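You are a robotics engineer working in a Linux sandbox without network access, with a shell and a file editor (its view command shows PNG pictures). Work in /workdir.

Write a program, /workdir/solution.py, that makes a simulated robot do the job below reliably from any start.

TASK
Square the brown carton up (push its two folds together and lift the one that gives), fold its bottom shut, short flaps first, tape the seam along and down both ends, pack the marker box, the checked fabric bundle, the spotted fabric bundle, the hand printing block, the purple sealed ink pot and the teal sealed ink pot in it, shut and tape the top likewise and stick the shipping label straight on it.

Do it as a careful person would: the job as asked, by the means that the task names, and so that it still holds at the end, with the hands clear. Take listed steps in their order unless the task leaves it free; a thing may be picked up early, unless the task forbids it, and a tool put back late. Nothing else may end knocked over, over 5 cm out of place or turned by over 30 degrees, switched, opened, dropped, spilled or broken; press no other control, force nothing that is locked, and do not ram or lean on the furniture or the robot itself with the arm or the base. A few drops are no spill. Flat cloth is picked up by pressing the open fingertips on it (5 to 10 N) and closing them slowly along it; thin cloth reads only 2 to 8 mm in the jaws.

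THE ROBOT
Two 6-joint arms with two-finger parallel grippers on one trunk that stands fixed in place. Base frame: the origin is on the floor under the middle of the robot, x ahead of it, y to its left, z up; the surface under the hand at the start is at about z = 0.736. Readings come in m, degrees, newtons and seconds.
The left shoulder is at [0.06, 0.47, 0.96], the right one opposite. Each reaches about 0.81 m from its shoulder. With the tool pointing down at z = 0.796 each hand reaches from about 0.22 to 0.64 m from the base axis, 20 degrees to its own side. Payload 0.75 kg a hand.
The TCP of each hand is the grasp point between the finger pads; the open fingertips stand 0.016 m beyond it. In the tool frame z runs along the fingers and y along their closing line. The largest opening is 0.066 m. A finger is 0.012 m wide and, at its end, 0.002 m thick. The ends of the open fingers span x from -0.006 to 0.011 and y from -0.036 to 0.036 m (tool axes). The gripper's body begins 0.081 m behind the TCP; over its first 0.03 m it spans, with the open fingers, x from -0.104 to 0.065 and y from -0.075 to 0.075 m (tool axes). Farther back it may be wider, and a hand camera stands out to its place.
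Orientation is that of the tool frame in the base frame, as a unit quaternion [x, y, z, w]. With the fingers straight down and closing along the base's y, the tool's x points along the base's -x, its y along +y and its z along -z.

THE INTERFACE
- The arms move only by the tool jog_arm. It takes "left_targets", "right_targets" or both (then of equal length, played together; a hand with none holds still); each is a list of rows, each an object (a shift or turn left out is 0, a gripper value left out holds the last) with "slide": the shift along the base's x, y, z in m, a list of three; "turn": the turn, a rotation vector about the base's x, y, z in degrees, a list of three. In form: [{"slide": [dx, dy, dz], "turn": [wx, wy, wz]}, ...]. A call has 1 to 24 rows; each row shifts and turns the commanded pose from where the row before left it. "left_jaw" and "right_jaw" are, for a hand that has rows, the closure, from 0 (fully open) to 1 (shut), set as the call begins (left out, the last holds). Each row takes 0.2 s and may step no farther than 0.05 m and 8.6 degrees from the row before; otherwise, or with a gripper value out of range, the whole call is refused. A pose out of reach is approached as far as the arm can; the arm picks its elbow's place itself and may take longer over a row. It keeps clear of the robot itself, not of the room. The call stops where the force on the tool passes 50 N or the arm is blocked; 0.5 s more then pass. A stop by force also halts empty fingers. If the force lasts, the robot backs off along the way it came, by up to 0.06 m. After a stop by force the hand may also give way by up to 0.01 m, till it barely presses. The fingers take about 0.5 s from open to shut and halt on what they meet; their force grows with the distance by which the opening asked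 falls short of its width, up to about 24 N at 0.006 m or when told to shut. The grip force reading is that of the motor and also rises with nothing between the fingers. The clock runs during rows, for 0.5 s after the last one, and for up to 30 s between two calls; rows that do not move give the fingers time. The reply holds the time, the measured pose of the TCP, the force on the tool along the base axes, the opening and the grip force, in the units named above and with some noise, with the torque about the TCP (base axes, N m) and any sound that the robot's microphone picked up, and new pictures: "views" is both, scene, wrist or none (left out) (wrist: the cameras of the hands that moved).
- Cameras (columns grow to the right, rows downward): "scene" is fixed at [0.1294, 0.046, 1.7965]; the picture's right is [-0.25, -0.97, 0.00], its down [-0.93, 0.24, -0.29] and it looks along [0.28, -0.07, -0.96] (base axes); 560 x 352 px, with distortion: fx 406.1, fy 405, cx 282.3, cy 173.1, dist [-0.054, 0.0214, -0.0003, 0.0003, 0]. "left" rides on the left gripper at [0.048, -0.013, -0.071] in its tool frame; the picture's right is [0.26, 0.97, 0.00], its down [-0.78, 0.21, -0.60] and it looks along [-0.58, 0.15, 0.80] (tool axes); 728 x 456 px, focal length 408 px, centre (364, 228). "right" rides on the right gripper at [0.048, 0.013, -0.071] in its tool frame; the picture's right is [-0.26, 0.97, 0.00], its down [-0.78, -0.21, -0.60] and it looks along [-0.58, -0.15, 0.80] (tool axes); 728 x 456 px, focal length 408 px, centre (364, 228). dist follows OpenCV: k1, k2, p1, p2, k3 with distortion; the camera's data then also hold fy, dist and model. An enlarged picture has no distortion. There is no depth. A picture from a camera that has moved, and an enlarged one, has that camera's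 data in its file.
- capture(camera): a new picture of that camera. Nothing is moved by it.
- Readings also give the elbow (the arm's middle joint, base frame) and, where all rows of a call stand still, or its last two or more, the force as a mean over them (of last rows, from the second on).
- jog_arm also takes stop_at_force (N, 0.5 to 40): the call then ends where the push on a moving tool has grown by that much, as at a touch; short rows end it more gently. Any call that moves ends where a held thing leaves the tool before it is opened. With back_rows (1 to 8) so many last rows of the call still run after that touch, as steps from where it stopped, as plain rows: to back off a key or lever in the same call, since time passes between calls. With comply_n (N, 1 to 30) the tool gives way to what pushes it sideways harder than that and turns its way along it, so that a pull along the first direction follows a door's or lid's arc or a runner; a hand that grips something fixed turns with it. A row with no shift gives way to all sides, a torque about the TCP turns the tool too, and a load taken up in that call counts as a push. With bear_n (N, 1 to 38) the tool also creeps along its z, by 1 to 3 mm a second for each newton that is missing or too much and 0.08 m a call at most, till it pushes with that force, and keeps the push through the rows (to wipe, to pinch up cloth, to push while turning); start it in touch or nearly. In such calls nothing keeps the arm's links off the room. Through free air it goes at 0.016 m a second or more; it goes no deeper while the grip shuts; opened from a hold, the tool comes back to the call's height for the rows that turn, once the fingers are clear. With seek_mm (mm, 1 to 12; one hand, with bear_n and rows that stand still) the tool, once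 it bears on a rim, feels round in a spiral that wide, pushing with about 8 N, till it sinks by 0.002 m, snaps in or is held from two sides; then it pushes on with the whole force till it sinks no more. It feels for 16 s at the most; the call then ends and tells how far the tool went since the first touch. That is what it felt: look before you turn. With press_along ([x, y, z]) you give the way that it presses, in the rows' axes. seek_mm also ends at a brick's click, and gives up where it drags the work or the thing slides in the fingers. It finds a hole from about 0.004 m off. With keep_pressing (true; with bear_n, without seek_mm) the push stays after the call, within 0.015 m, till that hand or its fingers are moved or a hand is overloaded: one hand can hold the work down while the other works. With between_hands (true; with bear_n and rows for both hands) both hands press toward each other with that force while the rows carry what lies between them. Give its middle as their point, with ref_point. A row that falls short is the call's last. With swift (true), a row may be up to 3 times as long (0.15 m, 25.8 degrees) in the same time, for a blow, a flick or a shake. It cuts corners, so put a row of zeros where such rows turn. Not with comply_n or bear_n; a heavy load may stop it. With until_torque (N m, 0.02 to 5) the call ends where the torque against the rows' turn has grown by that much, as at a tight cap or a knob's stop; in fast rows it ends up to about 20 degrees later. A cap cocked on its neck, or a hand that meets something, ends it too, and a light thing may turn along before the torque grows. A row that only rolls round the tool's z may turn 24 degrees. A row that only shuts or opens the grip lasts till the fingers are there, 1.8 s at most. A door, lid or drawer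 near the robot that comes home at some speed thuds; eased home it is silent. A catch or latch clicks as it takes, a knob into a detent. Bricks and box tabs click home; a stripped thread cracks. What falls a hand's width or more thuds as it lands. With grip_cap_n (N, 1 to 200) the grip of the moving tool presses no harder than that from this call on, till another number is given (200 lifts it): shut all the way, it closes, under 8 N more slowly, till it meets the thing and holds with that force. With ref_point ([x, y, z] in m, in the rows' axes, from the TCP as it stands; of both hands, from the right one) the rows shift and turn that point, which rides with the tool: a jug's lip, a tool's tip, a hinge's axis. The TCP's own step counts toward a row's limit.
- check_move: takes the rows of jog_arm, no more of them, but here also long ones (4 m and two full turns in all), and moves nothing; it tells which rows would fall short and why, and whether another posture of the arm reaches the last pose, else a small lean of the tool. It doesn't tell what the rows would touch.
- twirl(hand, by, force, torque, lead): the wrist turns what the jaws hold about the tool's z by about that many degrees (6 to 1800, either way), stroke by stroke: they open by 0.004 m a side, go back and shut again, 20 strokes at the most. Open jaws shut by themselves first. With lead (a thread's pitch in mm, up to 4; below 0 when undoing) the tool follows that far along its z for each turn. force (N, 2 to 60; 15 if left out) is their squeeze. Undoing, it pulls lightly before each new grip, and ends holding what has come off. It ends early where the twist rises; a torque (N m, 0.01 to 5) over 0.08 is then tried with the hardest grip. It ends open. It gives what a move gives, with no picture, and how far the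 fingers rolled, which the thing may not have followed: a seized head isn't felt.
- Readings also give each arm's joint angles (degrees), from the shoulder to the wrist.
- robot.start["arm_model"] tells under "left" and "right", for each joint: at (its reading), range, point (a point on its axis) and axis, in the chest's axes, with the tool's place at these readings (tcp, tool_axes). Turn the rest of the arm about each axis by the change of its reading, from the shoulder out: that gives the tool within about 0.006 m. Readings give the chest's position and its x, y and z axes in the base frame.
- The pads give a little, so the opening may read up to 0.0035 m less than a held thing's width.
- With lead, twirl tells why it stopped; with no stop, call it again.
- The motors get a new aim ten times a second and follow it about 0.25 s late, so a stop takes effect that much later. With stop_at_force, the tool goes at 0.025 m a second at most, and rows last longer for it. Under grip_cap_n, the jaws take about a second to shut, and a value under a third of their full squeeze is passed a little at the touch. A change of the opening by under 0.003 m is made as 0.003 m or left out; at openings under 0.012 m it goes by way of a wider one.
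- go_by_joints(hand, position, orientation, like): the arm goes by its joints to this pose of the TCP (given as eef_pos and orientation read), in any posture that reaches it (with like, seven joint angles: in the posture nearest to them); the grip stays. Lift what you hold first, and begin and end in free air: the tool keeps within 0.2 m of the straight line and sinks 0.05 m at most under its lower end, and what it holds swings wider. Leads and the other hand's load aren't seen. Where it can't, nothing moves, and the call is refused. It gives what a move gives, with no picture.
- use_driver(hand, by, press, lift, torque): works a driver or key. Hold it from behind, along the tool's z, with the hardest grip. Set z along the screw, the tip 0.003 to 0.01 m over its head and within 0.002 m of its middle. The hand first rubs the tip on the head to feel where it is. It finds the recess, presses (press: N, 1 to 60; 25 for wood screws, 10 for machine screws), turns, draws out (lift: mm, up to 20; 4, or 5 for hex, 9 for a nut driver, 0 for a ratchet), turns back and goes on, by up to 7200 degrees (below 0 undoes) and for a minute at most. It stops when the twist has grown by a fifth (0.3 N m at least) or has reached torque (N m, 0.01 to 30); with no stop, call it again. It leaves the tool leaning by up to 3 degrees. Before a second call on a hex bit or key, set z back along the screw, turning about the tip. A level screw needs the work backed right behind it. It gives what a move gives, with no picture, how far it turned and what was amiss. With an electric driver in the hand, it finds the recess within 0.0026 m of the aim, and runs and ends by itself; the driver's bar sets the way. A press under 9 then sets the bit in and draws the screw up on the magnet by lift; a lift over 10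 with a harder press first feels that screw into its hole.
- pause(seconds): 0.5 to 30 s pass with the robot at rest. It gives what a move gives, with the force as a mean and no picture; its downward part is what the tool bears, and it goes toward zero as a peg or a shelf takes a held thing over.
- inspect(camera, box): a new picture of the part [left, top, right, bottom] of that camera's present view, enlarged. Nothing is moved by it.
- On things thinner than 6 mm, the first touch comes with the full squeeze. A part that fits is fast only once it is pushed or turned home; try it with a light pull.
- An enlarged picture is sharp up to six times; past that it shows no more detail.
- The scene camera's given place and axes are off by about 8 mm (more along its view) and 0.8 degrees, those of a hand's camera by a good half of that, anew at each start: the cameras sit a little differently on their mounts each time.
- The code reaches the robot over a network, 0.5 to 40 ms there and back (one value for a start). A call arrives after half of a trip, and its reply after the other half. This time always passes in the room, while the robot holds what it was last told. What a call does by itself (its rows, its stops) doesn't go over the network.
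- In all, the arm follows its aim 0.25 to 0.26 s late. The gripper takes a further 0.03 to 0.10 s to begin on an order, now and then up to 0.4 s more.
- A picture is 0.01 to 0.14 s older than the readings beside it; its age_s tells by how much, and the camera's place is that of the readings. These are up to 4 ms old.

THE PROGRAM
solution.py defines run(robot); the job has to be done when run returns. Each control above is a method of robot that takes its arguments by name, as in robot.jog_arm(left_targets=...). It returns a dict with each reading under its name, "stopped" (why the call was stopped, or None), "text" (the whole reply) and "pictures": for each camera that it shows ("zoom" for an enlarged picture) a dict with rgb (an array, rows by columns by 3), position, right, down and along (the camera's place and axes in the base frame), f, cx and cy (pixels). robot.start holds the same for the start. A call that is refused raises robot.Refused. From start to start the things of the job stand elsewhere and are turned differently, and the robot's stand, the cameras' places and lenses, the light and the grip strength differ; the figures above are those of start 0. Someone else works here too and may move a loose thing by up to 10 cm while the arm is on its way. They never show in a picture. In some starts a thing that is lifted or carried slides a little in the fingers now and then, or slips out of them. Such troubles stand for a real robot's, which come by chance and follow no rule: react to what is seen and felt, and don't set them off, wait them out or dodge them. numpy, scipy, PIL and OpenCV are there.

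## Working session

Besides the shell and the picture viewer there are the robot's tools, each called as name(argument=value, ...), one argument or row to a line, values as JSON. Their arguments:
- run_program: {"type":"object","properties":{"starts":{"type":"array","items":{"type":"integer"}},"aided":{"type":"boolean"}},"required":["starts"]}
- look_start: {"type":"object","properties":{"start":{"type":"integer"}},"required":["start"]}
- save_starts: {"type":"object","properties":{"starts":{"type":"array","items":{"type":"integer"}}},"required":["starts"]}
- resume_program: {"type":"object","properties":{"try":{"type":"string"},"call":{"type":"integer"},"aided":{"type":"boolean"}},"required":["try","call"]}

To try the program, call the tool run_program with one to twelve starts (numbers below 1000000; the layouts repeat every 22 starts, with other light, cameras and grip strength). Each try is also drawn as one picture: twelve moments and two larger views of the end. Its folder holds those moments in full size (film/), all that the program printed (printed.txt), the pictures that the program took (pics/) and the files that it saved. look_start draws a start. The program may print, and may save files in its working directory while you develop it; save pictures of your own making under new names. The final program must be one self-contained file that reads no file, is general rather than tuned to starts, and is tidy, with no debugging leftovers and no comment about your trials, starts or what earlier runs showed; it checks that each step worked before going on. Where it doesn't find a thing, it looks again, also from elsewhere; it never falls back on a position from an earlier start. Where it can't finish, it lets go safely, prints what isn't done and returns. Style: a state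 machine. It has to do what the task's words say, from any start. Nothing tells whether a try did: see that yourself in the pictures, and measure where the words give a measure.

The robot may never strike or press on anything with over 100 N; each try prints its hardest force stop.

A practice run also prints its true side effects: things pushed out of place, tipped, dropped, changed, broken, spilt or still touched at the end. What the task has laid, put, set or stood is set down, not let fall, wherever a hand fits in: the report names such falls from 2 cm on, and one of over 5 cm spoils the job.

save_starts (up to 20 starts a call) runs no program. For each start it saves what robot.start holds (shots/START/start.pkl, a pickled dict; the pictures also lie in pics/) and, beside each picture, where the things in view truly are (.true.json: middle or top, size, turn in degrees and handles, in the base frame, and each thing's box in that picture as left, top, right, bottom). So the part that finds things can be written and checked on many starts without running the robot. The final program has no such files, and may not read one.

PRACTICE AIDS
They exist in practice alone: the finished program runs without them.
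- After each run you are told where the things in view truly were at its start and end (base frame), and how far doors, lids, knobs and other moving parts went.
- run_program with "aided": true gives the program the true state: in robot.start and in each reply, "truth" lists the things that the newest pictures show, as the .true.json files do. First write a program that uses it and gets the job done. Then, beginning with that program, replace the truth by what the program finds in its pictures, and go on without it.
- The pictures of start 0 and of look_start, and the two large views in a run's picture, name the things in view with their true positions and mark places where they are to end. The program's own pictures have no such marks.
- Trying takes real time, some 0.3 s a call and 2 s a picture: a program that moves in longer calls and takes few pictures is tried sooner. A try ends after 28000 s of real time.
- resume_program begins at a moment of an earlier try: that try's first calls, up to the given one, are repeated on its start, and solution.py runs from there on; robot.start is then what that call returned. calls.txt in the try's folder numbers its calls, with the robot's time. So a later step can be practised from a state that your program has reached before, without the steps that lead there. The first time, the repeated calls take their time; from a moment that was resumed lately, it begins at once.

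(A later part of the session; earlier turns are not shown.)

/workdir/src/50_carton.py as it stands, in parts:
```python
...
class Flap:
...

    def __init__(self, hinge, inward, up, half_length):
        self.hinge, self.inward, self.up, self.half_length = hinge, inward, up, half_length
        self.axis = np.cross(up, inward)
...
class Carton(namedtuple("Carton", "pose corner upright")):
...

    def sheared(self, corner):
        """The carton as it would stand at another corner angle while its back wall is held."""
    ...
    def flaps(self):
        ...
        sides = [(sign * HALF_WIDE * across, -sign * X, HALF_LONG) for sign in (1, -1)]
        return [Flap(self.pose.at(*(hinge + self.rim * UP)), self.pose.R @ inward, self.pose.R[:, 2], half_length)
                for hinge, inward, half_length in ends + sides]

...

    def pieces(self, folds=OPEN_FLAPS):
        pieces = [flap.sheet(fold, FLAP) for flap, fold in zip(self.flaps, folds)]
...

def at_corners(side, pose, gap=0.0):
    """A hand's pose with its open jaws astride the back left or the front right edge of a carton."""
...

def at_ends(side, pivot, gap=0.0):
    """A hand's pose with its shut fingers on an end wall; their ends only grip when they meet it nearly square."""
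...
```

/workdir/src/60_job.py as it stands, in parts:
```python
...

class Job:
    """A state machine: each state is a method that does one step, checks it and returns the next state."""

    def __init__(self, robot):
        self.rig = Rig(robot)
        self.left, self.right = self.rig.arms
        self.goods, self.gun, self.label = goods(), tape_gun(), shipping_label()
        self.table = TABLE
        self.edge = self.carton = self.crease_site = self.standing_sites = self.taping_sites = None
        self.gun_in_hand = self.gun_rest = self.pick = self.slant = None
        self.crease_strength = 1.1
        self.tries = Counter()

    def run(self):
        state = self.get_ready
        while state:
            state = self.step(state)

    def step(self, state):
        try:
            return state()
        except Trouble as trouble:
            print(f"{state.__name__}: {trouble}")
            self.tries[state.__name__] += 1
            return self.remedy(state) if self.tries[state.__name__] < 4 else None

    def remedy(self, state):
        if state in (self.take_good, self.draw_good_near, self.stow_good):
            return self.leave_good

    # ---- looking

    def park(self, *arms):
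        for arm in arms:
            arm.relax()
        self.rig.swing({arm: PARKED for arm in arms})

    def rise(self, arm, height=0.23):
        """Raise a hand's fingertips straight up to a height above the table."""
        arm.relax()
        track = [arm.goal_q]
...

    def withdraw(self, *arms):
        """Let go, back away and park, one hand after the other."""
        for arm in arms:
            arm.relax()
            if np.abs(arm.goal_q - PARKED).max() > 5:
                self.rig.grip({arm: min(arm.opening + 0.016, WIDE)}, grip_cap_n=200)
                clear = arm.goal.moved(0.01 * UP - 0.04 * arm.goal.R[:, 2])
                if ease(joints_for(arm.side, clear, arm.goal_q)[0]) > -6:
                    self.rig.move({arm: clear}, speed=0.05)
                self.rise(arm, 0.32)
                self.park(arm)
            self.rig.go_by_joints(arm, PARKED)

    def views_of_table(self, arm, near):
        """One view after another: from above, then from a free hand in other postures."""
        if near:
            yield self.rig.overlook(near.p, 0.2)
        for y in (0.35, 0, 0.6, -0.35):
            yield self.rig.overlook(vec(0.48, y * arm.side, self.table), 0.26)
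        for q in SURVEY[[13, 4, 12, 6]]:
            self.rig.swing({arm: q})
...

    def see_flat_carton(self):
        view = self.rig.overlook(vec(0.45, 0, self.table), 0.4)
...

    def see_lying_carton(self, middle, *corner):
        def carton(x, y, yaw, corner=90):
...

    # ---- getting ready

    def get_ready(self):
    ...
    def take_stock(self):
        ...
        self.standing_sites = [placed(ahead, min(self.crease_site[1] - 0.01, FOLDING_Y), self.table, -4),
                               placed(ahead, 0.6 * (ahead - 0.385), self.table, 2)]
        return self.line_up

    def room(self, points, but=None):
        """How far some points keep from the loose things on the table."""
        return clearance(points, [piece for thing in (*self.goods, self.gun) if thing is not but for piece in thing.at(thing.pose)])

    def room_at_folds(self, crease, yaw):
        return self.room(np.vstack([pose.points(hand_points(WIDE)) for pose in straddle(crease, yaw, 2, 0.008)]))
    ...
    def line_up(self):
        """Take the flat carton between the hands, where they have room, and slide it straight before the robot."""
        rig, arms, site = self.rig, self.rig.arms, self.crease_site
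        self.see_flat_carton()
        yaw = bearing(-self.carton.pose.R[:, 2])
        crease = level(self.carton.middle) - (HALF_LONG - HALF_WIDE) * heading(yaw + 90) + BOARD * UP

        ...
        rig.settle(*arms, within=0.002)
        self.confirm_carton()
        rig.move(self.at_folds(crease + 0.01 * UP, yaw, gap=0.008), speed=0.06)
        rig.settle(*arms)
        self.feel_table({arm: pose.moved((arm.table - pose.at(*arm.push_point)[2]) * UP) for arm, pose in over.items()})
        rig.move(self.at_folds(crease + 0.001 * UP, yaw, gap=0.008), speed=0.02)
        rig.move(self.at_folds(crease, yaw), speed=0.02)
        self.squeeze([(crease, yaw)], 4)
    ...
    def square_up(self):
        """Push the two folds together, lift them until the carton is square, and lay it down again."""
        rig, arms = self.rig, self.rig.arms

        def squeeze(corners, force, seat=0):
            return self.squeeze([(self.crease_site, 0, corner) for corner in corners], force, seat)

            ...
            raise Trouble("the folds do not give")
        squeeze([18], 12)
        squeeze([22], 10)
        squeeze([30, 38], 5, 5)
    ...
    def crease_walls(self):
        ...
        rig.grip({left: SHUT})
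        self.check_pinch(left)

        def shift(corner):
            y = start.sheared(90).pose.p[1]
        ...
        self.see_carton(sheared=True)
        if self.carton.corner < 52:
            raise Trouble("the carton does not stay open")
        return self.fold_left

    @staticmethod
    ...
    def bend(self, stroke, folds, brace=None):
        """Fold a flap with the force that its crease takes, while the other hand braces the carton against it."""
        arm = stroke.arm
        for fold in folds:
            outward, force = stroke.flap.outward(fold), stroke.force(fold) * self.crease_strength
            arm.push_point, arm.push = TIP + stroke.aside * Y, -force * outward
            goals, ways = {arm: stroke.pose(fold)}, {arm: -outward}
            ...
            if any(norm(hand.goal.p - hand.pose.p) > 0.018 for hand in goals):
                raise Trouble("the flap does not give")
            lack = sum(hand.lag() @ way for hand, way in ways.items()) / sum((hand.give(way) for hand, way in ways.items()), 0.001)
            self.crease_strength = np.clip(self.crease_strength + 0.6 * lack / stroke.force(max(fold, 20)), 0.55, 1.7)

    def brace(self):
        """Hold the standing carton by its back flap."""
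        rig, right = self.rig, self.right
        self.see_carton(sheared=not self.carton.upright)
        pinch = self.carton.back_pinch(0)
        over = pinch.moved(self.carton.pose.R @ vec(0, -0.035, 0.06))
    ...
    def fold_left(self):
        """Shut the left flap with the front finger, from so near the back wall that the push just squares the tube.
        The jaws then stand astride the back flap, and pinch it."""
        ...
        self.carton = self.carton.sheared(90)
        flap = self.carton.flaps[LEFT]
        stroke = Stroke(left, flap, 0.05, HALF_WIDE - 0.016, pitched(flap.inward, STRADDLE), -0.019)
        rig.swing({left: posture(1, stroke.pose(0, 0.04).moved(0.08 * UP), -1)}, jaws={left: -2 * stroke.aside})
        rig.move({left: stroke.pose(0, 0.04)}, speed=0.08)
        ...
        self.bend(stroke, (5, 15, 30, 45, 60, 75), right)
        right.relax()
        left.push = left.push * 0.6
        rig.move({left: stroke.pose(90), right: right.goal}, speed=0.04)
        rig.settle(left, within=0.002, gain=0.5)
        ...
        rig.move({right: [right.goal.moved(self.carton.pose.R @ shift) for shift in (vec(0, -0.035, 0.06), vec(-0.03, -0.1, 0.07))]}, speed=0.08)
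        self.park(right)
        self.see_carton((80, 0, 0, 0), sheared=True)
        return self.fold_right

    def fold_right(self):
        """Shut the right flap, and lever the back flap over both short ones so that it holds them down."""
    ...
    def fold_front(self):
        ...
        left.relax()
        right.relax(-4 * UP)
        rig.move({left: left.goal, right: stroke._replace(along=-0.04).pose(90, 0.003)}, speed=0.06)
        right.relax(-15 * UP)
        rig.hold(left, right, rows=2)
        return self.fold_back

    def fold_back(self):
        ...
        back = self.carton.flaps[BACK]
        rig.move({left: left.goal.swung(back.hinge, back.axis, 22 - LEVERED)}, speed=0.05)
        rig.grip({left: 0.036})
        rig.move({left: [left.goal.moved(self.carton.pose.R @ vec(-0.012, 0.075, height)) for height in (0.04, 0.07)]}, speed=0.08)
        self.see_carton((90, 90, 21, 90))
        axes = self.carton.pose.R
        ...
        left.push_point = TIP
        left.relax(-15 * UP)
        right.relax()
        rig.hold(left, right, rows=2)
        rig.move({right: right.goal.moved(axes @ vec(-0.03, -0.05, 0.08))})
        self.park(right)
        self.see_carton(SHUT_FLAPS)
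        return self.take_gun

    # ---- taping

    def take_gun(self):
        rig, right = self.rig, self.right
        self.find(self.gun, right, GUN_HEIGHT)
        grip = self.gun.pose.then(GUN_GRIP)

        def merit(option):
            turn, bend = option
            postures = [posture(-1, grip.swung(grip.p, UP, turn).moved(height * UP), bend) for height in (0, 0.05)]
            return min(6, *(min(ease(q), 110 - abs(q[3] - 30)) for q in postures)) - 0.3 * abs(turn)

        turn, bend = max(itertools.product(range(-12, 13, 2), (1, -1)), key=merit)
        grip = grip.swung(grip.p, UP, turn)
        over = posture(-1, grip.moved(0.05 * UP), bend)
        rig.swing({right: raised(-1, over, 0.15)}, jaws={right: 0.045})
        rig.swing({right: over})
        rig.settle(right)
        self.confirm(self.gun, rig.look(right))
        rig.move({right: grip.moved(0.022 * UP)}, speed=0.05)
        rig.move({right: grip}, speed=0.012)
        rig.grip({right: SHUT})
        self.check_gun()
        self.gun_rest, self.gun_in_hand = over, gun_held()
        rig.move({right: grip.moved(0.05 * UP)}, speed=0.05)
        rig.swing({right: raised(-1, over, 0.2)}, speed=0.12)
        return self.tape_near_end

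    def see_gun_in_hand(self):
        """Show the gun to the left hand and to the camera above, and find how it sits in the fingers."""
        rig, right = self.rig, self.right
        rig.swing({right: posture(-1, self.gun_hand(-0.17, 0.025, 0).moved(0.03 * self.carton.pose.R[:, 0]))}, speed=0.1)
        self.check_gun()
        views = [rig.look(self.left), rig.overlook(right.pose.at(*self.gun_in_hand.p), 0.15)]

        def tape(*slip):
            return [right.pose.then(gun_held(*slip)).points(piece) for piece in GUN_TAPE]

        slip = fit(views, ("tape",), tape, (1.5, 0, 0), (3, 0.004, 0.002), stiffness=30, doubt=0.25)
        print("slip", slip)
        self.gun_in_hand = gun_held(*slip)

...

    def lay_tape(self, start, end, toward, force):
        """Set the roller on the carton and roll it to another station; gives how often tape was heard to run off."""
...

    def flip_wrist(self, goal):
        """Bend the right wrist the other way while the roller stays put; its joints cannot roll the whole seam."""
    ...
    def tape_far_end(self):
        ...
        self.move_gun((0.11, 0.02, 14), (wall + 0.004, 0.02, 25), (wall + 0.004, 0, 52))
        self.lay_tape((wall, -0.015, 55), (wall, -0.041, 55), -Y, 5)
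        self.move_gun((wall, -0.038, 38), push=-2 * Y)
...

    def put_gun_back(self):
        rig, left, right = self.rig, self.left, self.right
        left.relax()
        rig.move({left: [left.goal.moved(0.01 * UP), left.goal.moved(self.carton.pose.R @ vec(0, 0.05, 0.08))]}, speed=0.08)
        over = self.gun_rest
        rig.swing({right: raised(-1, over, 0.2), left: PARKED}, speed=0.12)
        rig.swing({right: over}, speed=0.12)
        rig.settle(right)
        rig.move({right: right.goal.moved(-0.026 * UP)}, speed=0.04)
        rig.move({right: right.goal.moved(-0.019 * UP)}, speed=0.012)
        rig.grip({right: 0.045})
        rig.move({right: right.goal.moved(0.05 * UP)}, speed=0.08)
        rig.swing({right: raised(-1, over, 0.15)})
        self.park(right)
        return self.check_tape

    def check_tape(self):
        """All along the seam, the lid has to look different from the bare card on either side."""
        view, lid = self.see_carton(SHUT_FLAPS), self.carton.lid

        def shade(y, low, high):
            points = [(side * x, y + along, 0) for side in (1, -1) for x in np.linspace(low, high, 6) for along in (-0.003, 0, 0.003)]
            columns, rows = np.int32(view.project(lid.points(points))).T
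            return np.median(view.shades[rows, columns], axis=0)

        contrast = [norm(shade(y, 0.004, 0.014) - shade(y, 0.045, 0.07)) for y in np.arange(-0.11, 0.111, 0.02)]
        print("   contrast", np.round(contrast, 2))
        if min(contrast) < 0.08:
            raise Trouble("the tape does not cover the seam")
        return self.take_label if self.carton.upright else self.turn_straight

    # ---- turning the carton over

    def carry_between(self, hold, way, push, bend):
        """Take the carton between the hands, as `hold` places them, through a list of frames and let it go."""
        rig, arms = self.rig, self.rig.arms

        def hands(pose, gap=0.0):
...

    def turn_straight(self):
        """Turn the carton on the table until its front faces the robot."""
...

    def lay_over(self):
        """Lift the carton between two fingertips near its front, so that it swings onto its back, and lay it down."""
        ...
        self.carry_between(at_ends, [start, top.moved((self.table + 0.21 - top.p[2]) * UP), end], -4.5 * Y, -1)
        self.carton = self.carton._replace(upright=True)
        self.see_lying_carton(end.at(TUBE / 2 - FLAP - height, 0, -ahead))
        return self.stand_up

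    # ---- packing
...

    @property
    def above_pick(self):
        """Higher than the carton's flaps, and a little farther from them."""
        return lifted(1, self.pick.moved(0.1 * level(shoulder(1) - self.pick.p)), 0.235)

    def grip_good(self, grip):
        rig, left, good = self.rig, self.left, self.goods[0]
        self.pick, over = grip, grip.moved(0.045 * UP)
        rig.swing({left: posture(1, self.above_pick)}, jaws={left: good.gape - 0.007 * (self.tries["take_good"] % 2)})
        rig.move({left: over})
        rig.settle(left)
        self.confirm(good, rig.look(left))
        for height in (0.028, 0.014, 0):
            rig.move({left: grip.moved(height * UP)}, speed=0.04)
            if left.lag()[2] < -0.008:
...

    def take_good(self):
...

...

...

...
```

```bash
cd /workdir && cat > tmp/e.py <<'E'
exec(open('/workdir/dev/ed.py').read())
J='60_'
span(J,'class Job:','    # ---- looking','''class Job:
    """A state machine: each state is a method that does one step, checks it and returns the next state. A failed
    check raises Trouble; each stage of the job names a state that then sees how things stand and picks up from there."""

    MOST_MISHAPS = 4

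    def __init__(self, robot):
        self.rig = Rig(robot)
        self.left, self.right = self.rig.arms
        self.goods, self.gun, self.label = goods(), tape_gun(), shipping_label()
        self.stages = [("find the things", "review_table"),
                       ("square the carton up", "review_tube"),
                       ("fold and tape its bottom", "review_flaps"),
                       ("turn it over", "review_box"),
                       *((f"pack the {good.name}", "review_good") for good in self.goods),
                       ("fold and tape its top", "review_flaps"),
                       ("stick the label on", "review_label")]
        self.table, self.crease_strength, self.mishaps = TABLE, 1.1, 0
        self.edge = self.carton = self.crease_site = self.standing_sites = self.taping_sites = None
        self.gun_in_hand = self.gun_rest = self.pick = self.slant = None
        self.creased, self.rips, self.lid_held, self.label_laid = np.zeros(4), Counter(), False, False

    def run(self):
        state = self.get_ready
        while state:
            state = self.step(state)
        print("Not done: " + "; ".join(task for task, _ in self.stages) if self.stages else "All done.")

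    def step(self, state):
        try:
            return state()
        except Trouble as trouble:
            print(f"{state.__name__}: {trouble}")
            self.mishaps += 1
            if self.mishaps <= self.MOST_MISHAPS:
                return getattr(self, self.stages[0][1])
            return self.give_up if self.mishaps <= self.MOST_MISHAPS + 3 else None

    def end_stage(self):
        self.stages.pop(0)
        self.mishaps, self.creased, self.rips = 0, np.zeros(4), Counter()

    def give_up(self):
        self.put_down_gun()
        self.put_down_good()
        self.withdraw(self.right, self.left)

''')
sub(J,'    # ---- looking\n','    # ---- clearing the hands\n')
span(J,'    def withdraw(self','    def views_of_table','''    def withdraw(self, *arms):
        """Let go, back away and park, one hand after the other; a hand that holds the carton goes last."""
        for arm in sorted(arms, key=lambda arm: arm.holds):
            arm.relax()
            if np.abs(arm.goal_q - PARKED).max() > 5:
                self.rig.hold(arm)
                self.rig.grip({arm: min(arm.opening + 0.016, WIDE)}, grip_cap_n=200)
                for length in (0.06, 0.03):
                    clear = arm.goal.moved(0.01 * UP - length * arm.goal.R[:, 2])
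                    if ease(joints_for(arm.side, clear, arm.goal_q)[0]) > -6 and clear.at(0, 0, -HAND)[0] > 0.15:
                        self.rig.move({arm: clear}, speed=0.05)
                        break
                self.rise(arm, 0.32)
                self.park(arm)
            self.rig.go_by_joints(arm, PARKED)
            self.lid_held &= arm is self.right

    # ---- looking

''')
span(J,'    def see_flat_carton(self):','    def see_lying_carton','''    def spot_carton(self, height):
        """A view of the whole working place, and the middle of the carton in it if its top is so high."""
        view = self.rig.overlook(vec(0.45, 0, self.table), 0.4)
        spots = blobs(view, CARD, self.table + height, 0.35)
        if not len(spots):
            raise Trouble("the carton is not to be seen")
        return view, spots[0]

    def see_flat_carton(self):
        view, spot = self.spot_carton(0)
        x, y, yaw = fit([view], ("card",), lambda *place: flat_carton(*place, self.table), (*spot[:2], 0), (0.03, 0.03, 12))
        self.carton = Carton(lying(x, y, self.table, yaw, 2), 2, False)
        self.check_carton(view, self.carton.pieces())
        return view

''')
sub(J,'''    # ---- getting ready
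''','''    def stands_at(self, site):
        return norm(level(self.carton.pose.p - site.p)) < 0.025 and abs(self.carton.pose.yaw - site.yaw) < 8

    # ---- getting ready
''')
sub(J,'''placed(ahead, 0.6 * (ahead - 0.385), self.table, 2)]
        return self.line_up
''','''placed(ahead, 0.6 * (ahead - 0.385), self.table, 2)]
        self.end_stage()
        return self.line_up

    def review_table(self):
        self.withdraw(*self.rig.arms)
        return self.get_ready if self.mishaps > 1 or not self.edge else self.take_stock
''')
span(J,'        squeeze([18], 12)\n','        for arm in arms:\n            arm.relax()\n        rig.move({arm: [arm.goal.moved(vec(0, 0.02','''        for corner, force in ((18, 12), (22, 10), (30, 8)):
            squeeze([corner], force)
        site = vec(LYING_X, *site[1:])
        squeeze([30], 7, 1)
        squeeze([38], 5, 5)
        for corners in ([50, 62], [70, 78], [87], [96], [87, 78], [64, 50, 40]):
            squeeze(corners, 2, 8)
            if any(arm.lag() @ unit(arm.push) < -0.008 for arm in arms):
                break
''')
sub(J,'''        rig, arms = self.rig, self.rig.arms

        def squeeze(corners, force, seat=0):
            return self.squeeze([(self.crease_site, 0, corner)''','''        rig, arms, site = self.rig, self.rig.arms, self.crease_site

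        def squeeze(corners, force, seat=0):
            return self.squeeze([(site, 0, corner)''')
sub(J,'''        if self.carton.corner < 52:
            raise Trouble("the carton does not stay open")
        return self.fold_left
''','''        if not self.carton.square:
            raise Trouble("the carton does not stay square")
        if self.stages[0][1] == "review_tube":
            self.end_stage()
        return self.fold_left

    def review_tube(self):
        """See whether the open tube is still flat, lies or stands."""
        self.withdraw(*self.rig.arms)
        view, spot = self.spot_carton(0.05)

        def standing(x, y, yaw, corner):
            return Carton(placed(x, y, self.table, yaw), corner, False)

        def lying_down(x, y, yaw, corner):
            return Carton(lying(x, y, self.table, yaw, max(corner, 2)), max(corner, 2), False)

        def fitted(shape, corner):
            return shape(*fit([view], CARD, lambda *numbers: shape(*numbers).pieces(), (*spot[:2], 0, corner), (0.03, 0.03, 12, 12)))

        self.carton = max(fitted(lying_down, 15), fitted(standing, 40), fitted(standing, 100),
                          key=lambda carton: np.vdot(view.evidence(CARD) - 0.2, outline(view, carton.pieces())))
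        self.check_carton(view, self.carton.pieces())
        if self.carton.pose.R[2, 2] > 0.5:
            return self.brace
        return self.line_up if self.carton.corner < 16 else self.stand_up
''')
sub(J,'''            outward, force = stroke.flap.outward(fold), stroke.force(fold) * self.crease_strength
''','''            outward, force = stroke.flap.outward(fold), stroke.force(fold - rest) * self.crease_strength
''')
sub(J,'        arm = stroke.arm\n','        arm, rest = stroke.arm, self.creased[stroke.flap.index] / 2\n')
sub(J,'''                raise Trouble("the flap does not give")
''','''                raise Trouble("the flap does not give")
            self.creased[stroke.flap.index] = max(fold, 2 * rest)
''')
sub(J,'''    def brace(self):
        """Hold the standing carton by its back flap."""
        rig, right = self.rig, self.right
        self.see_carton(sheared=not self.carton.upright)
''','''    @property
    def sprung(self):
        """The flaps' folds when no hand holds them; a long flap that leans in traps the short ones."""
        folds = self.creased / 2
        return (85, 85, *folds[BACK:]) if folds[BACK] > 15 else folds

    def press_lid(self, arm):
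        """Bear down on the shut flaps."""
        arm.relax(-15 * UP)
        self.rig.hold(*self.rig.arms, rows=2)
        if abs(arm.lag()[2]) > 0.009:
            raise Trouble(f"the {arm.name} hand does not rest on the shut flaps")

    def brace(self):
        """Hold the standing carton by its back flap, and draw it to its place if it has strayed."""
        rig, right = self.rig, self.right
        self.see_carton(self.sprung, sheared=not self.carton.upright)
''')
sub(J,'''        self.confirm_carton()
        rig.move({right: pinch}, speed=0.06)
        rig.grip({right: SHUT})
        self.check_pinch(right)
        return self.fold_left
''','''        self.confirm_carton(self.sprung)
        rig.move({right: pinch}, speed=0.06)
        rig.grip({right: SHUT})
        self.check_pinch(right)
        site = self.standing_sites[1] if self.carton.upright else placed(self.standing_sites[0].p[0], FOLDING_Y, self.table, -4)
        placed_well = Carton(site, 90, self.carton.upright).sheared(self.carton.corner)
        if not self.stands_at(placed_well.pose):
            self.carton = placed_well
            rig.move({right: [pinch.moved(0.003 * UP), self.carton.back_pinch(0).moved(0.003 * UP), self.carton.back_pinch(0)]}, speed=0.04)
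            rig.settle(right, within=0.003)
            self.see_carton(self.sprung, sheared=not self.carton.upright)
        if self.carton.upright and self.goods:
            return self.let_go
        return self.fold_left if self.carton.square else self.crease_walls

    @property
    def left_stroke(self):
        flap = self.carton.flaps[LEFT]
        return Stroke(self.left, flap, 0.05, HALF_WIDE - 0.016, pitched(flap.inward, STRADDLE), -0.019)
''')
sub(J,'''        flap = self.carton.flaps[LEFT]
        stroke = Stroke(left, flap, 0.05, HALF_WIDE - 0.016, pitched(flap.inward, STRADDLE), -0.019)
''','''        stroke = self.left_stroke
''')
sub(J,'so near the back wall that the push just squares the tube.','so near the back wall that the push does not shear the tube.')
sub(J,'''        self.see_carton((80, 0, 0, 0), sheared=True)
''','''        self.see_carton((80, *self.sprung[RIGHT:]), sheared=True)
        if not self.carton.square:
            self.creased[LEFT] = 0
            raise Trouble("the carton has gone out of square")
''')
sub(J,'''        self.check_pinch(left)
        right.relax()
        rig.move({right: [right.goal.moved(axes @ shift)''','''        self.creased[BACK] = LEVERED
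        self.check_pinch(left)
        right.relax()
        rig.move({right: [right.goal.moved(axes @ shift)''')
sub(J,'''        right.relax(-4 * UP)
''','''        right.relax(self.carton.pose.R @ vec(0, -2.5, -4))
''')
sub(J,'''        right.relax(-15 * UP)
        rig.hold(left, right, rows=2)
''','''        self.press_lid(right)
''')
sub(J,'''        self.see_carton((90, 90, 21, 90))''','''        self.see_carton((90, 90, self.sprung[BACK], 90))''')
sub(J,'left.goal.swung(back.hinge, back.axis, 22 - LEVERED)','left.goal.swung(back.hinge, back.axis, self.sprung[BACK] - LEVERED)')
sub(J,'''        left.relax(-15 * UP)
        right.relax()
        rig.hold(left, right, rows=2)
''','''        right.relax()
        self.press_lid(left)
''')
sub(J,'''        self.see_carton(SHUT_FLAPS)
        return self.take_gun
''','''        self.see_carton(SHUT_FLAPS)
        if not self.stands_at(self.taping_sites[self.carton.upright]):
            raise Trouble("the carton has strayed")
        self.lid_held = True
        return self.take_gun

    def review_flaps(self):
        """Begin again at the last point where the flaps could be left to themselves."""
        site = self.taping_sites[self.carton.upright]
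        self.put_down_gun()
        if self.lid_held and self.mishaps < 3:
            self.withdraw(self.right)
            self.press_lid(self.left)
            self.see_carton(SHUT_FLAPS)
            if self.stands_at(site):
                return self.take_gun
        self.withdraw(*self.rig.arms)
        if not self.creased[BACK]:
            return self.brace
        stuck_down = self.rips["near half"] > 2
        self.slide_carton(site, SHUT_FLAPS if stuck_down else self.sprung)
        return self.steady_lid if stuck_down else self.retake_back_flap

    def retake_back_flap(self):
        rig, left, right, axes = self.rig, self.left, self.right, self.carton.pose.R
        back, upright = self.carton.flaps[BACK], self.left_stroke.pose(90)
        pinch = upright.swung(back.hinge, back.axis, self.sprung[BACK])
        before = pinch.moved(-0.07 * pinch.R[:, 2])
        rig.swing({left: posture(1, before.moved(0.05 * UP), -1)}, jaws={left: 0.03})
        rig.move({left: before}, speed=0.08)
        rig.settle(left)
        rig.move({left: pinch}, speed=0.05)
        rig.grip({left: SHUT})
        self.check_pinch(left)
        left.push_point, left.push = left.goal.local(back.hinge), -6 * UP
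        rig.move({left: upright.swung(back.hinge, back.axis, LEVERED)}, speed=0.04)
        rig.swing({right: posture(-1, self.carton.pinch(-1).moved(axes @ vec(-0.04, 0, 0.055)))})
        return self.fold_front

    @property
    def steadying(self):
        """The left hand's pose on the taped-down back flap, clear of the gun's way."""
        return self.carton.lid.then(touching(vec(0.058, 0.03, 0), UP, pitched(heading(-150), 42)))

    def steady_lid(self):
        self.rig.swing({self.left: posture(1, self.steadying.moved(0.08 * UP))}, jaws={self.left: SHUT})
        self.rig.move({self.left: self.steadying}, speed=0.04)
        self.left.push_point = TIP
        self.press_lid(self.left)
        self.lid_held = True
        return self.take_gun
''')
# taping
sub(J,'''        self.gun_rest, self.gun_in_hand = over, gun_held()
''','''        self.gun_in_hand = gun_held()
        if self.gun_rest is None:
            self.gun_rest = over
''')
sub(J,'        print("slip", slip)\n','')
span(J,'    def lay_tape(self','    def flip_wrist','''    def lay_tape(self, stretch, start, end, toward, force):
        """Set the roller on the carton and roll it to another station, listening for the tape to run off."""
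        rig, right = self.rig, self.right
        way = vec(0, *np.subtract(end, start)[:2])
        for index, station in enumerate(np.linspace(start, end, round(norm(way) / 0.01) + 1)):
            before = rig.sounds["rip"]
            if index == 0 or right.lag() @ self.carton.pose.R @ unit(way) > 0.014:
                self.move_gun(station - 0.009 * vec(*toward[1:], 0))
                rig.settle(right, within=0.002, gain=0.7)
            self.move_gun(station, push=force * (toward + 0.2 * unit(way) * (index > 0)), speed=0.03)
            self.rips[stretch] += rig.sounds["rip"] - before
            self.check_gun()
        if self.rips[stretch] < norm(way) / 0.035:
            raise Trouble(f"the tape did not run onto the {stretch}")

    def tape_near_end(self):
        self.see_gun_in_hand()
        wall = -HALF_LONG - BOARD - ROLLER
        self.move_gun((wall - 0.016, 0, -5))
        self.lay_tape("near end", (wall, -0.042, -5), (wall, -0.009, -5), Y, 5)
        self.move_gun((wall - 0.002, 0.02, -5))
        return self.tape_seam

    def tape_seam(self):
        """Tape half of the seam, which then holds the flaps, and the rest with the left hand out of the way."""
        rig, left, lid = self.rig, self.left, self.carton.lid
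        self.lay_tape("near half", (-0.108, ROLLER, -7), (0.01, ROLLER, -7), -UP, 6)
        left.relax()
        rig.move({left: left.goal.moved(0.01 * UP)}, speed=0.03)
        rig.move({left: [left.goal.moved(lid.R @ vec(0.01, 0.05, 0.04)), self.steadying.moved(0.015 * UP)]}, jaws={left: SHUT})
        rig.move({left: self.steadying}, speed=0.04)
        self.press_lid(left)
        self.move_gun((0.01, 0.04, -7))
        self.flip_wrist(self.gun_hand(0.01, 0.04, 14))
        self.lay_tape("far half", (0.015, ROLLER, 14), (0.114, ROLLER, 14), -UP, 6)
        return self.tape_far_end

''')
sub(J,'self.lay_tape((wall, -0.015, 55)','self.lay_tape("far end", (wall, -0.015, 55)')
span(J,'    def put_gun_back(self):','    # ---- turning the carton over','''    def put_gun_back(self):
        rig, left = self.rig, self.left
        left.relax()
        self.lid_held = False
        rig.move({left: [left.goal.moved(0.01 * UP), left.goal.moved(self.carton.pose.R @ vec(0, 0.05, 0.08))]}, speed=0.08)
        self.park(left)
        self.put_down_gun()
        return self.check_tape

    def put_down_gun(self):
        """If the right hand holds the gun, lift it clear of the carton and lay it where it lay."""
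        rig, right, over = self.rig, self.right, self.gun_rest
        if self.gun_in_hand and right.holds:
            right.relax()
            x, y, z = self.carton.lid.local(right.goal.at(*self.gun_in_hand.p))
            if math.hypot(x, y) < 0.2 and z < 0.06:
                outward = self.carton.pose.R @ vec(0, math.copysign(0.015, y), 0) * (z < 0.005)
                rig.move({right: [right.goal.moved(outward), right.goal.moved(outward + (0.06 - z) * UP)]}, speed=0.05)
            rig.swing({right: raised(-1, over, 0.2)}, speed=0.12)
            rig.swing({right: over}, speed=0.12)
            rig.settle(right)
            rig.move({right: right.goal.moved(-0.026 * UP)}, speed=0.04)
            self.gun_in_hand = self.gun_rest = None
            rig.move({right: right.goal.moved(-0.019 * UP)}, speed=0.012)
            rig.grip({right: 0.045})
            rig.move({right: right.goal.moved(0.05 * UP)}, speed=0.08)
            rig.swing({right: raised(-1, over, 0.15)})
            self.park(right)
        self.gun_in_hand = None

    def check_tape(self):
        if seam_contrast(self.see_carton(SHUT_FLAPS), self.carton.lid).min() < 0.05:
            raise Trouble("the tape does not cover the seam")
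        self.end_stage()
        return self.take_label if self.carton.upright else self.turn_straight

''')
sub(J,'def carry_between(self, hold, way, push, bend):','def carry_between(self, hold, way, push, bend, folds=SHUT_FLAPS):')
sub(J,'''.items()})
        self.confirm_carton(SHUT_FLAPS)''','''.items()})
        self.confirm_carton(folds)''')
span(J,'    def turn_straight(self):','    def lay_over(self)','''    def slide_carton(self, site, folds=SHUT_FLAPS):
        """Unless the carton stands at a site, slide it there by two opposite edges."""
        self.see_carton(folds)
        if not self.stands_at(site):
            self.rig.grip(dict.fromkeys(self.rig.arms, WIDE))
            self.carry_between(self.carton.at_corners, [self.carton.pose.toward(site, done) for done in np.linspace(0, 1, 6)], -3 * heading(50), 1, folds)
            self.carton = self.carton._replace(pose=site)
            self.see_carton(folds)

    def turn_straight(self):
        """Turn the carton on the table until its front faces the robot."""
        self.slide_carton(placed(self.standing_sites[0].p[0], -0.05, self.table, 8))
        if abs(self.carton.pose.yaw) > 25:
            raise Trouble("the carton has not turned")
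        return self.lay_over

''')
sub(J,'''        self.carton = self.carton._replace(upright=True)
        self.see_lying_carton(end.at(TUBE / 2 - FLAP - height, 0, -ahead))
        return self.stand_up
''','''        return self.see_which_way_up

    def see_which_way_up(self):
        """The carton's top shows the tape before it is turned, is plain while it lies, and open afterwards."""
        def box(x, y, yaw):
            return Carton(placed(x, y, self.table, yaw), 90, False)

        spot = self.spot_carton(WALL + FLAP)[1]
        view = self.rig.overlook(spot, 0.23)
        seen = box(*fit([view], CARD, lambda *place: box(*place).pieces(SHUT_FLAPS), (*spot[:2], 0), (0.02, 0.02, 10)))
        if np.median(seam_contrast(view, seen.lid)) > 0.05:
            self.carton = seen._replace(upright=self.carton.upright)
            return self.brace if self.carton.upright else self.turn_straight
        self.carton = seen._replace(upright=True)
        self.see_lying_carton(seen.pose.at(-FLAP / 2, 0, HALF_WIDE))
        return self.stand_up

    def review_box(self):
        self.withdraw(*self.rig.arms)
        return self.see_which_way_up
''')
sub(J,'''        self.park(right)
        return self.take_good
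''','''        self.park(right)
        if self.stages[0][1] == "review_box":
            self.end_stage()
        return self.take_good
''')
sub(J,'(self.tries["take_good"] % 2)','(self.mishaps % 2)')
sub(J,'''        self.see_carton()
        self.find(good, left)
''','''        self.see_carton()
        if not self.stands_at(self.standing_sites[1]) and not self.rips["drawn"]:
            self.rips["drawn"] += 1
            return self.brace
        self.find(good, left)
        if self.carton.contains(good.pose.p):
            return self.next_good
''')
span(J,'    def leave_good(self):','    def check_good','''    def put_down_good(self):
        """If the left hand holds a good, put it back where it lay."""
        rig, left = self.rig, self.left
        if left.holds and left.opening > 0.01 and self.pick:
            if norm(left.goal.p - self.pick.p) > 0.06:
                self.rise(left)
                rig.swing({left: posture(1, self.above_pick)}, speed=0.12)
                rig.move({left: self.pick.moved(0.045 * UP)}, speed=0.12)
            place, self.pick = self.pick, None
            rig.move({left: place}, speed=0.03)

    def review_good(self):
        self.put_down_good()
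        self.withdraw(*self.rig.arms)
        return self.take_good

''')
sub(J,'''        self.park(left)
        self.goods.pop(0)
        self.tries.clear()
''','''        rig.grip({left: SHUT}, grip_cap_n=10)
        if left.opening > 0.01:
            raise Trouble(f"the {good.name} has come out again")
        rig.grip({left: WIDE}, grip_cap_n=200)
        self.park(left)
        return self.next_good

    def next_good(self):
        self.goods.pop(0)
        self.pick = None
        self.end_stage()
''')
sub(J,'''        rig.settle(left, within=0.002, tries=1)
        self.check_good()
        rig.grip({left: good.width + 0.009}, grip_cap_n=200)''','''        rig.settle(left, within=0.002, tries=1)
        rig.grip({left: good.width + 0.009})''')
sub(J,'''        self.confirm_carton()
        rig.move({left: hand.moved(inward + 0.12 * UP)}, speed=0.06)
        rig.settle(left)
        self.check_good()
''','''        self.confirm_carton()
        self.check_good()
        rig.move({left: hand.moved(inward + 0.12 * UP)}, speed=0.06)
        rig.settle(left)
''')
sub(J,'''        self.see_carton(SHUT_FLAPS)
        self.find(self.label''','''        self.slide_carton(self.taping_sites[1])
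        self.find(self.label''')
sub(J,'''        rig.move({right: [pose.then(grip) for pose in way[1:]]}, speed=0.025)
''','''        self.label_laid = True
        rig.move({right: [pose.then(grip) for pose in way[1:]]}, speed=0.025)
''')
sub(J,'''            raise Trouble("the label is not straight on the carton")
''','''            raise Trouble("the label is not straight on the carton")
        self.end_stage()

    def review_label(self):
        right = self.right
        if self.label_laid:
            self.withdraw(self.left)
            return self.press_label
        if right.jaw == SHUT and self.mishaps % 2:
            self.rise(right, 0.3)
            self.see_carton(SHUT_FLAPS)
            return self.lay_label
        self.withdraw(*self.rig.arms)
        return self.take_label
''')
sub(J,'''        rig.move({right: right.goal.moved(0.003 * UP)}, speed=0.01, jaws={right: 0.01})
        rig.move({right: right.goal.moved(place.R @ vec(-0.012, -0.03, 0))}, speed=0.02)
        rig.move({right: right.goal.moved(place.R @ vec(0.02, -0.03, 0.12))}, speed=0.08)
''','''        if norm(right.goal.p - place.p) < 0.1:
            rig.move({right: right.goal.moved(0.003 * UP)}, speed=0.01, jaws={right: 0.01})
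            rig.move({right: right.goal.moved(place.R @ vec(-0.012, -0.03, 0))}, speed=0.02)
            rig.move({right: right.goal.moved(place.R @ vec(0.02, -0.03, 0.12))}, speed=0.08)
''')
C='50_'
sub(C,'''    def __init__(self, hinge, inward, up, half_length):
        self.hinge, self.inward, self.up, self.half_length = hinge, inward, up, half_length''','''    def __init__(self, index, hinge, inward, up, half_length):
        self.index, self.hinge, self.inward, self.up, self.half_length = index, hinge, inward, up, half_length''')
sub(C,'''[Flap(self.pose.at(*(hinge + self.rim * UP)), self.pose.R @ inward, self.pose.R[:, 2], half_length)
                for hinge, inward, half_length in ends + sides]''','''[Flap(index, self.pose.at(*(hinge + self.rim * UP)), self.pose.R @ inward, self.pose.R[:, 2], half_length)
                for index, (hinge, inward, half_length) in enumerate(ends + sides)]''')
sub(C,'''    def sheared(self, corner):''','''    @property
    def square(self):
        return abs(self.corner - 90) < 11

    def contains(self, point):
        return (np.abs(self.pose.local(point)[:2]) < (HALF_WIDE, HALF_LONG)).all()

    def sheared(self, corner):''')
span(C,'def at_corners(side','def at_ends','''def seam_contrast(view, lid):
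    """How much the lid's middle differs from the card on either side, at places all along the seam."""
    def shade(y, low, high):
        points = [(side * x, y + along, 0) for side in (1, -1) for x in np.linspace(low, high, 6) for along in (-0.003, 0, 0.003)]
        return np.median(view.shades_at(lid.points(points)), axis=0)

    return np.array([norm(shade(y, 0.004, 0.014) - shade(y, 0.045, 0.07)) for y in np.arange(-0.11, 0.111, 0.02)])


''')
sub(C,'''    def pieces(self, folds=OPEN_FLAPS):''','''    def at_corners(self, side, pose, gap=0.0):
        """A hand's pose with its open jaws astride the back left or the front right edge, were the carton at a pose."""
        skew = 18 + 0.45 * pose.yaw
        way = -side * heading(90 - skew)
        between = side * (vec(HALF_WIDE + BOARD, HALF_LONG + BOARD, 0) - WIDE / 2 * heading(skew)) + 0.67 * self.rim * UP
        return pose.then(tip_at(between - 0.003 * way + side * gap * heading(60), pitched(way, 55)))

    def pieces(self, folds=OPEN_FLAPS):''')
E
python3 tmp/e.py && grep -n "ahead, height = " -A8 src/60_job.py | head -5; python3 - <<'E'
exec(open('/workdir/dev/cv.py').read())
j=state(105,6,'stand_up1'); P=np.vstack(j.carton.pieces()); print(P.min(0),P.max(0),j.carton.pose.p, j.carton.pose.at(0,0,TUBE/2))
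E
```

```text
826:        ahead, height = 0.064, 0.124
827-        start = self.carton.pose.then(placed(-ahead, 0, height, 0))
828-        end = placed(0.42, -0.05, self.table + HALF_WIDE + BOARD + ahead, 0)
829-        top = start.toward(end, 0.7)
830-        self.rig.grip(dict.fromkeys(self.rig.arms, SHUT))
[ 0.287  -0.1767  0.7336] [0.4821 0.0743 0.9106] [ 0.4795 -0.0492  0.8221] [ 0.3435 -0.0521  0.8221]
```

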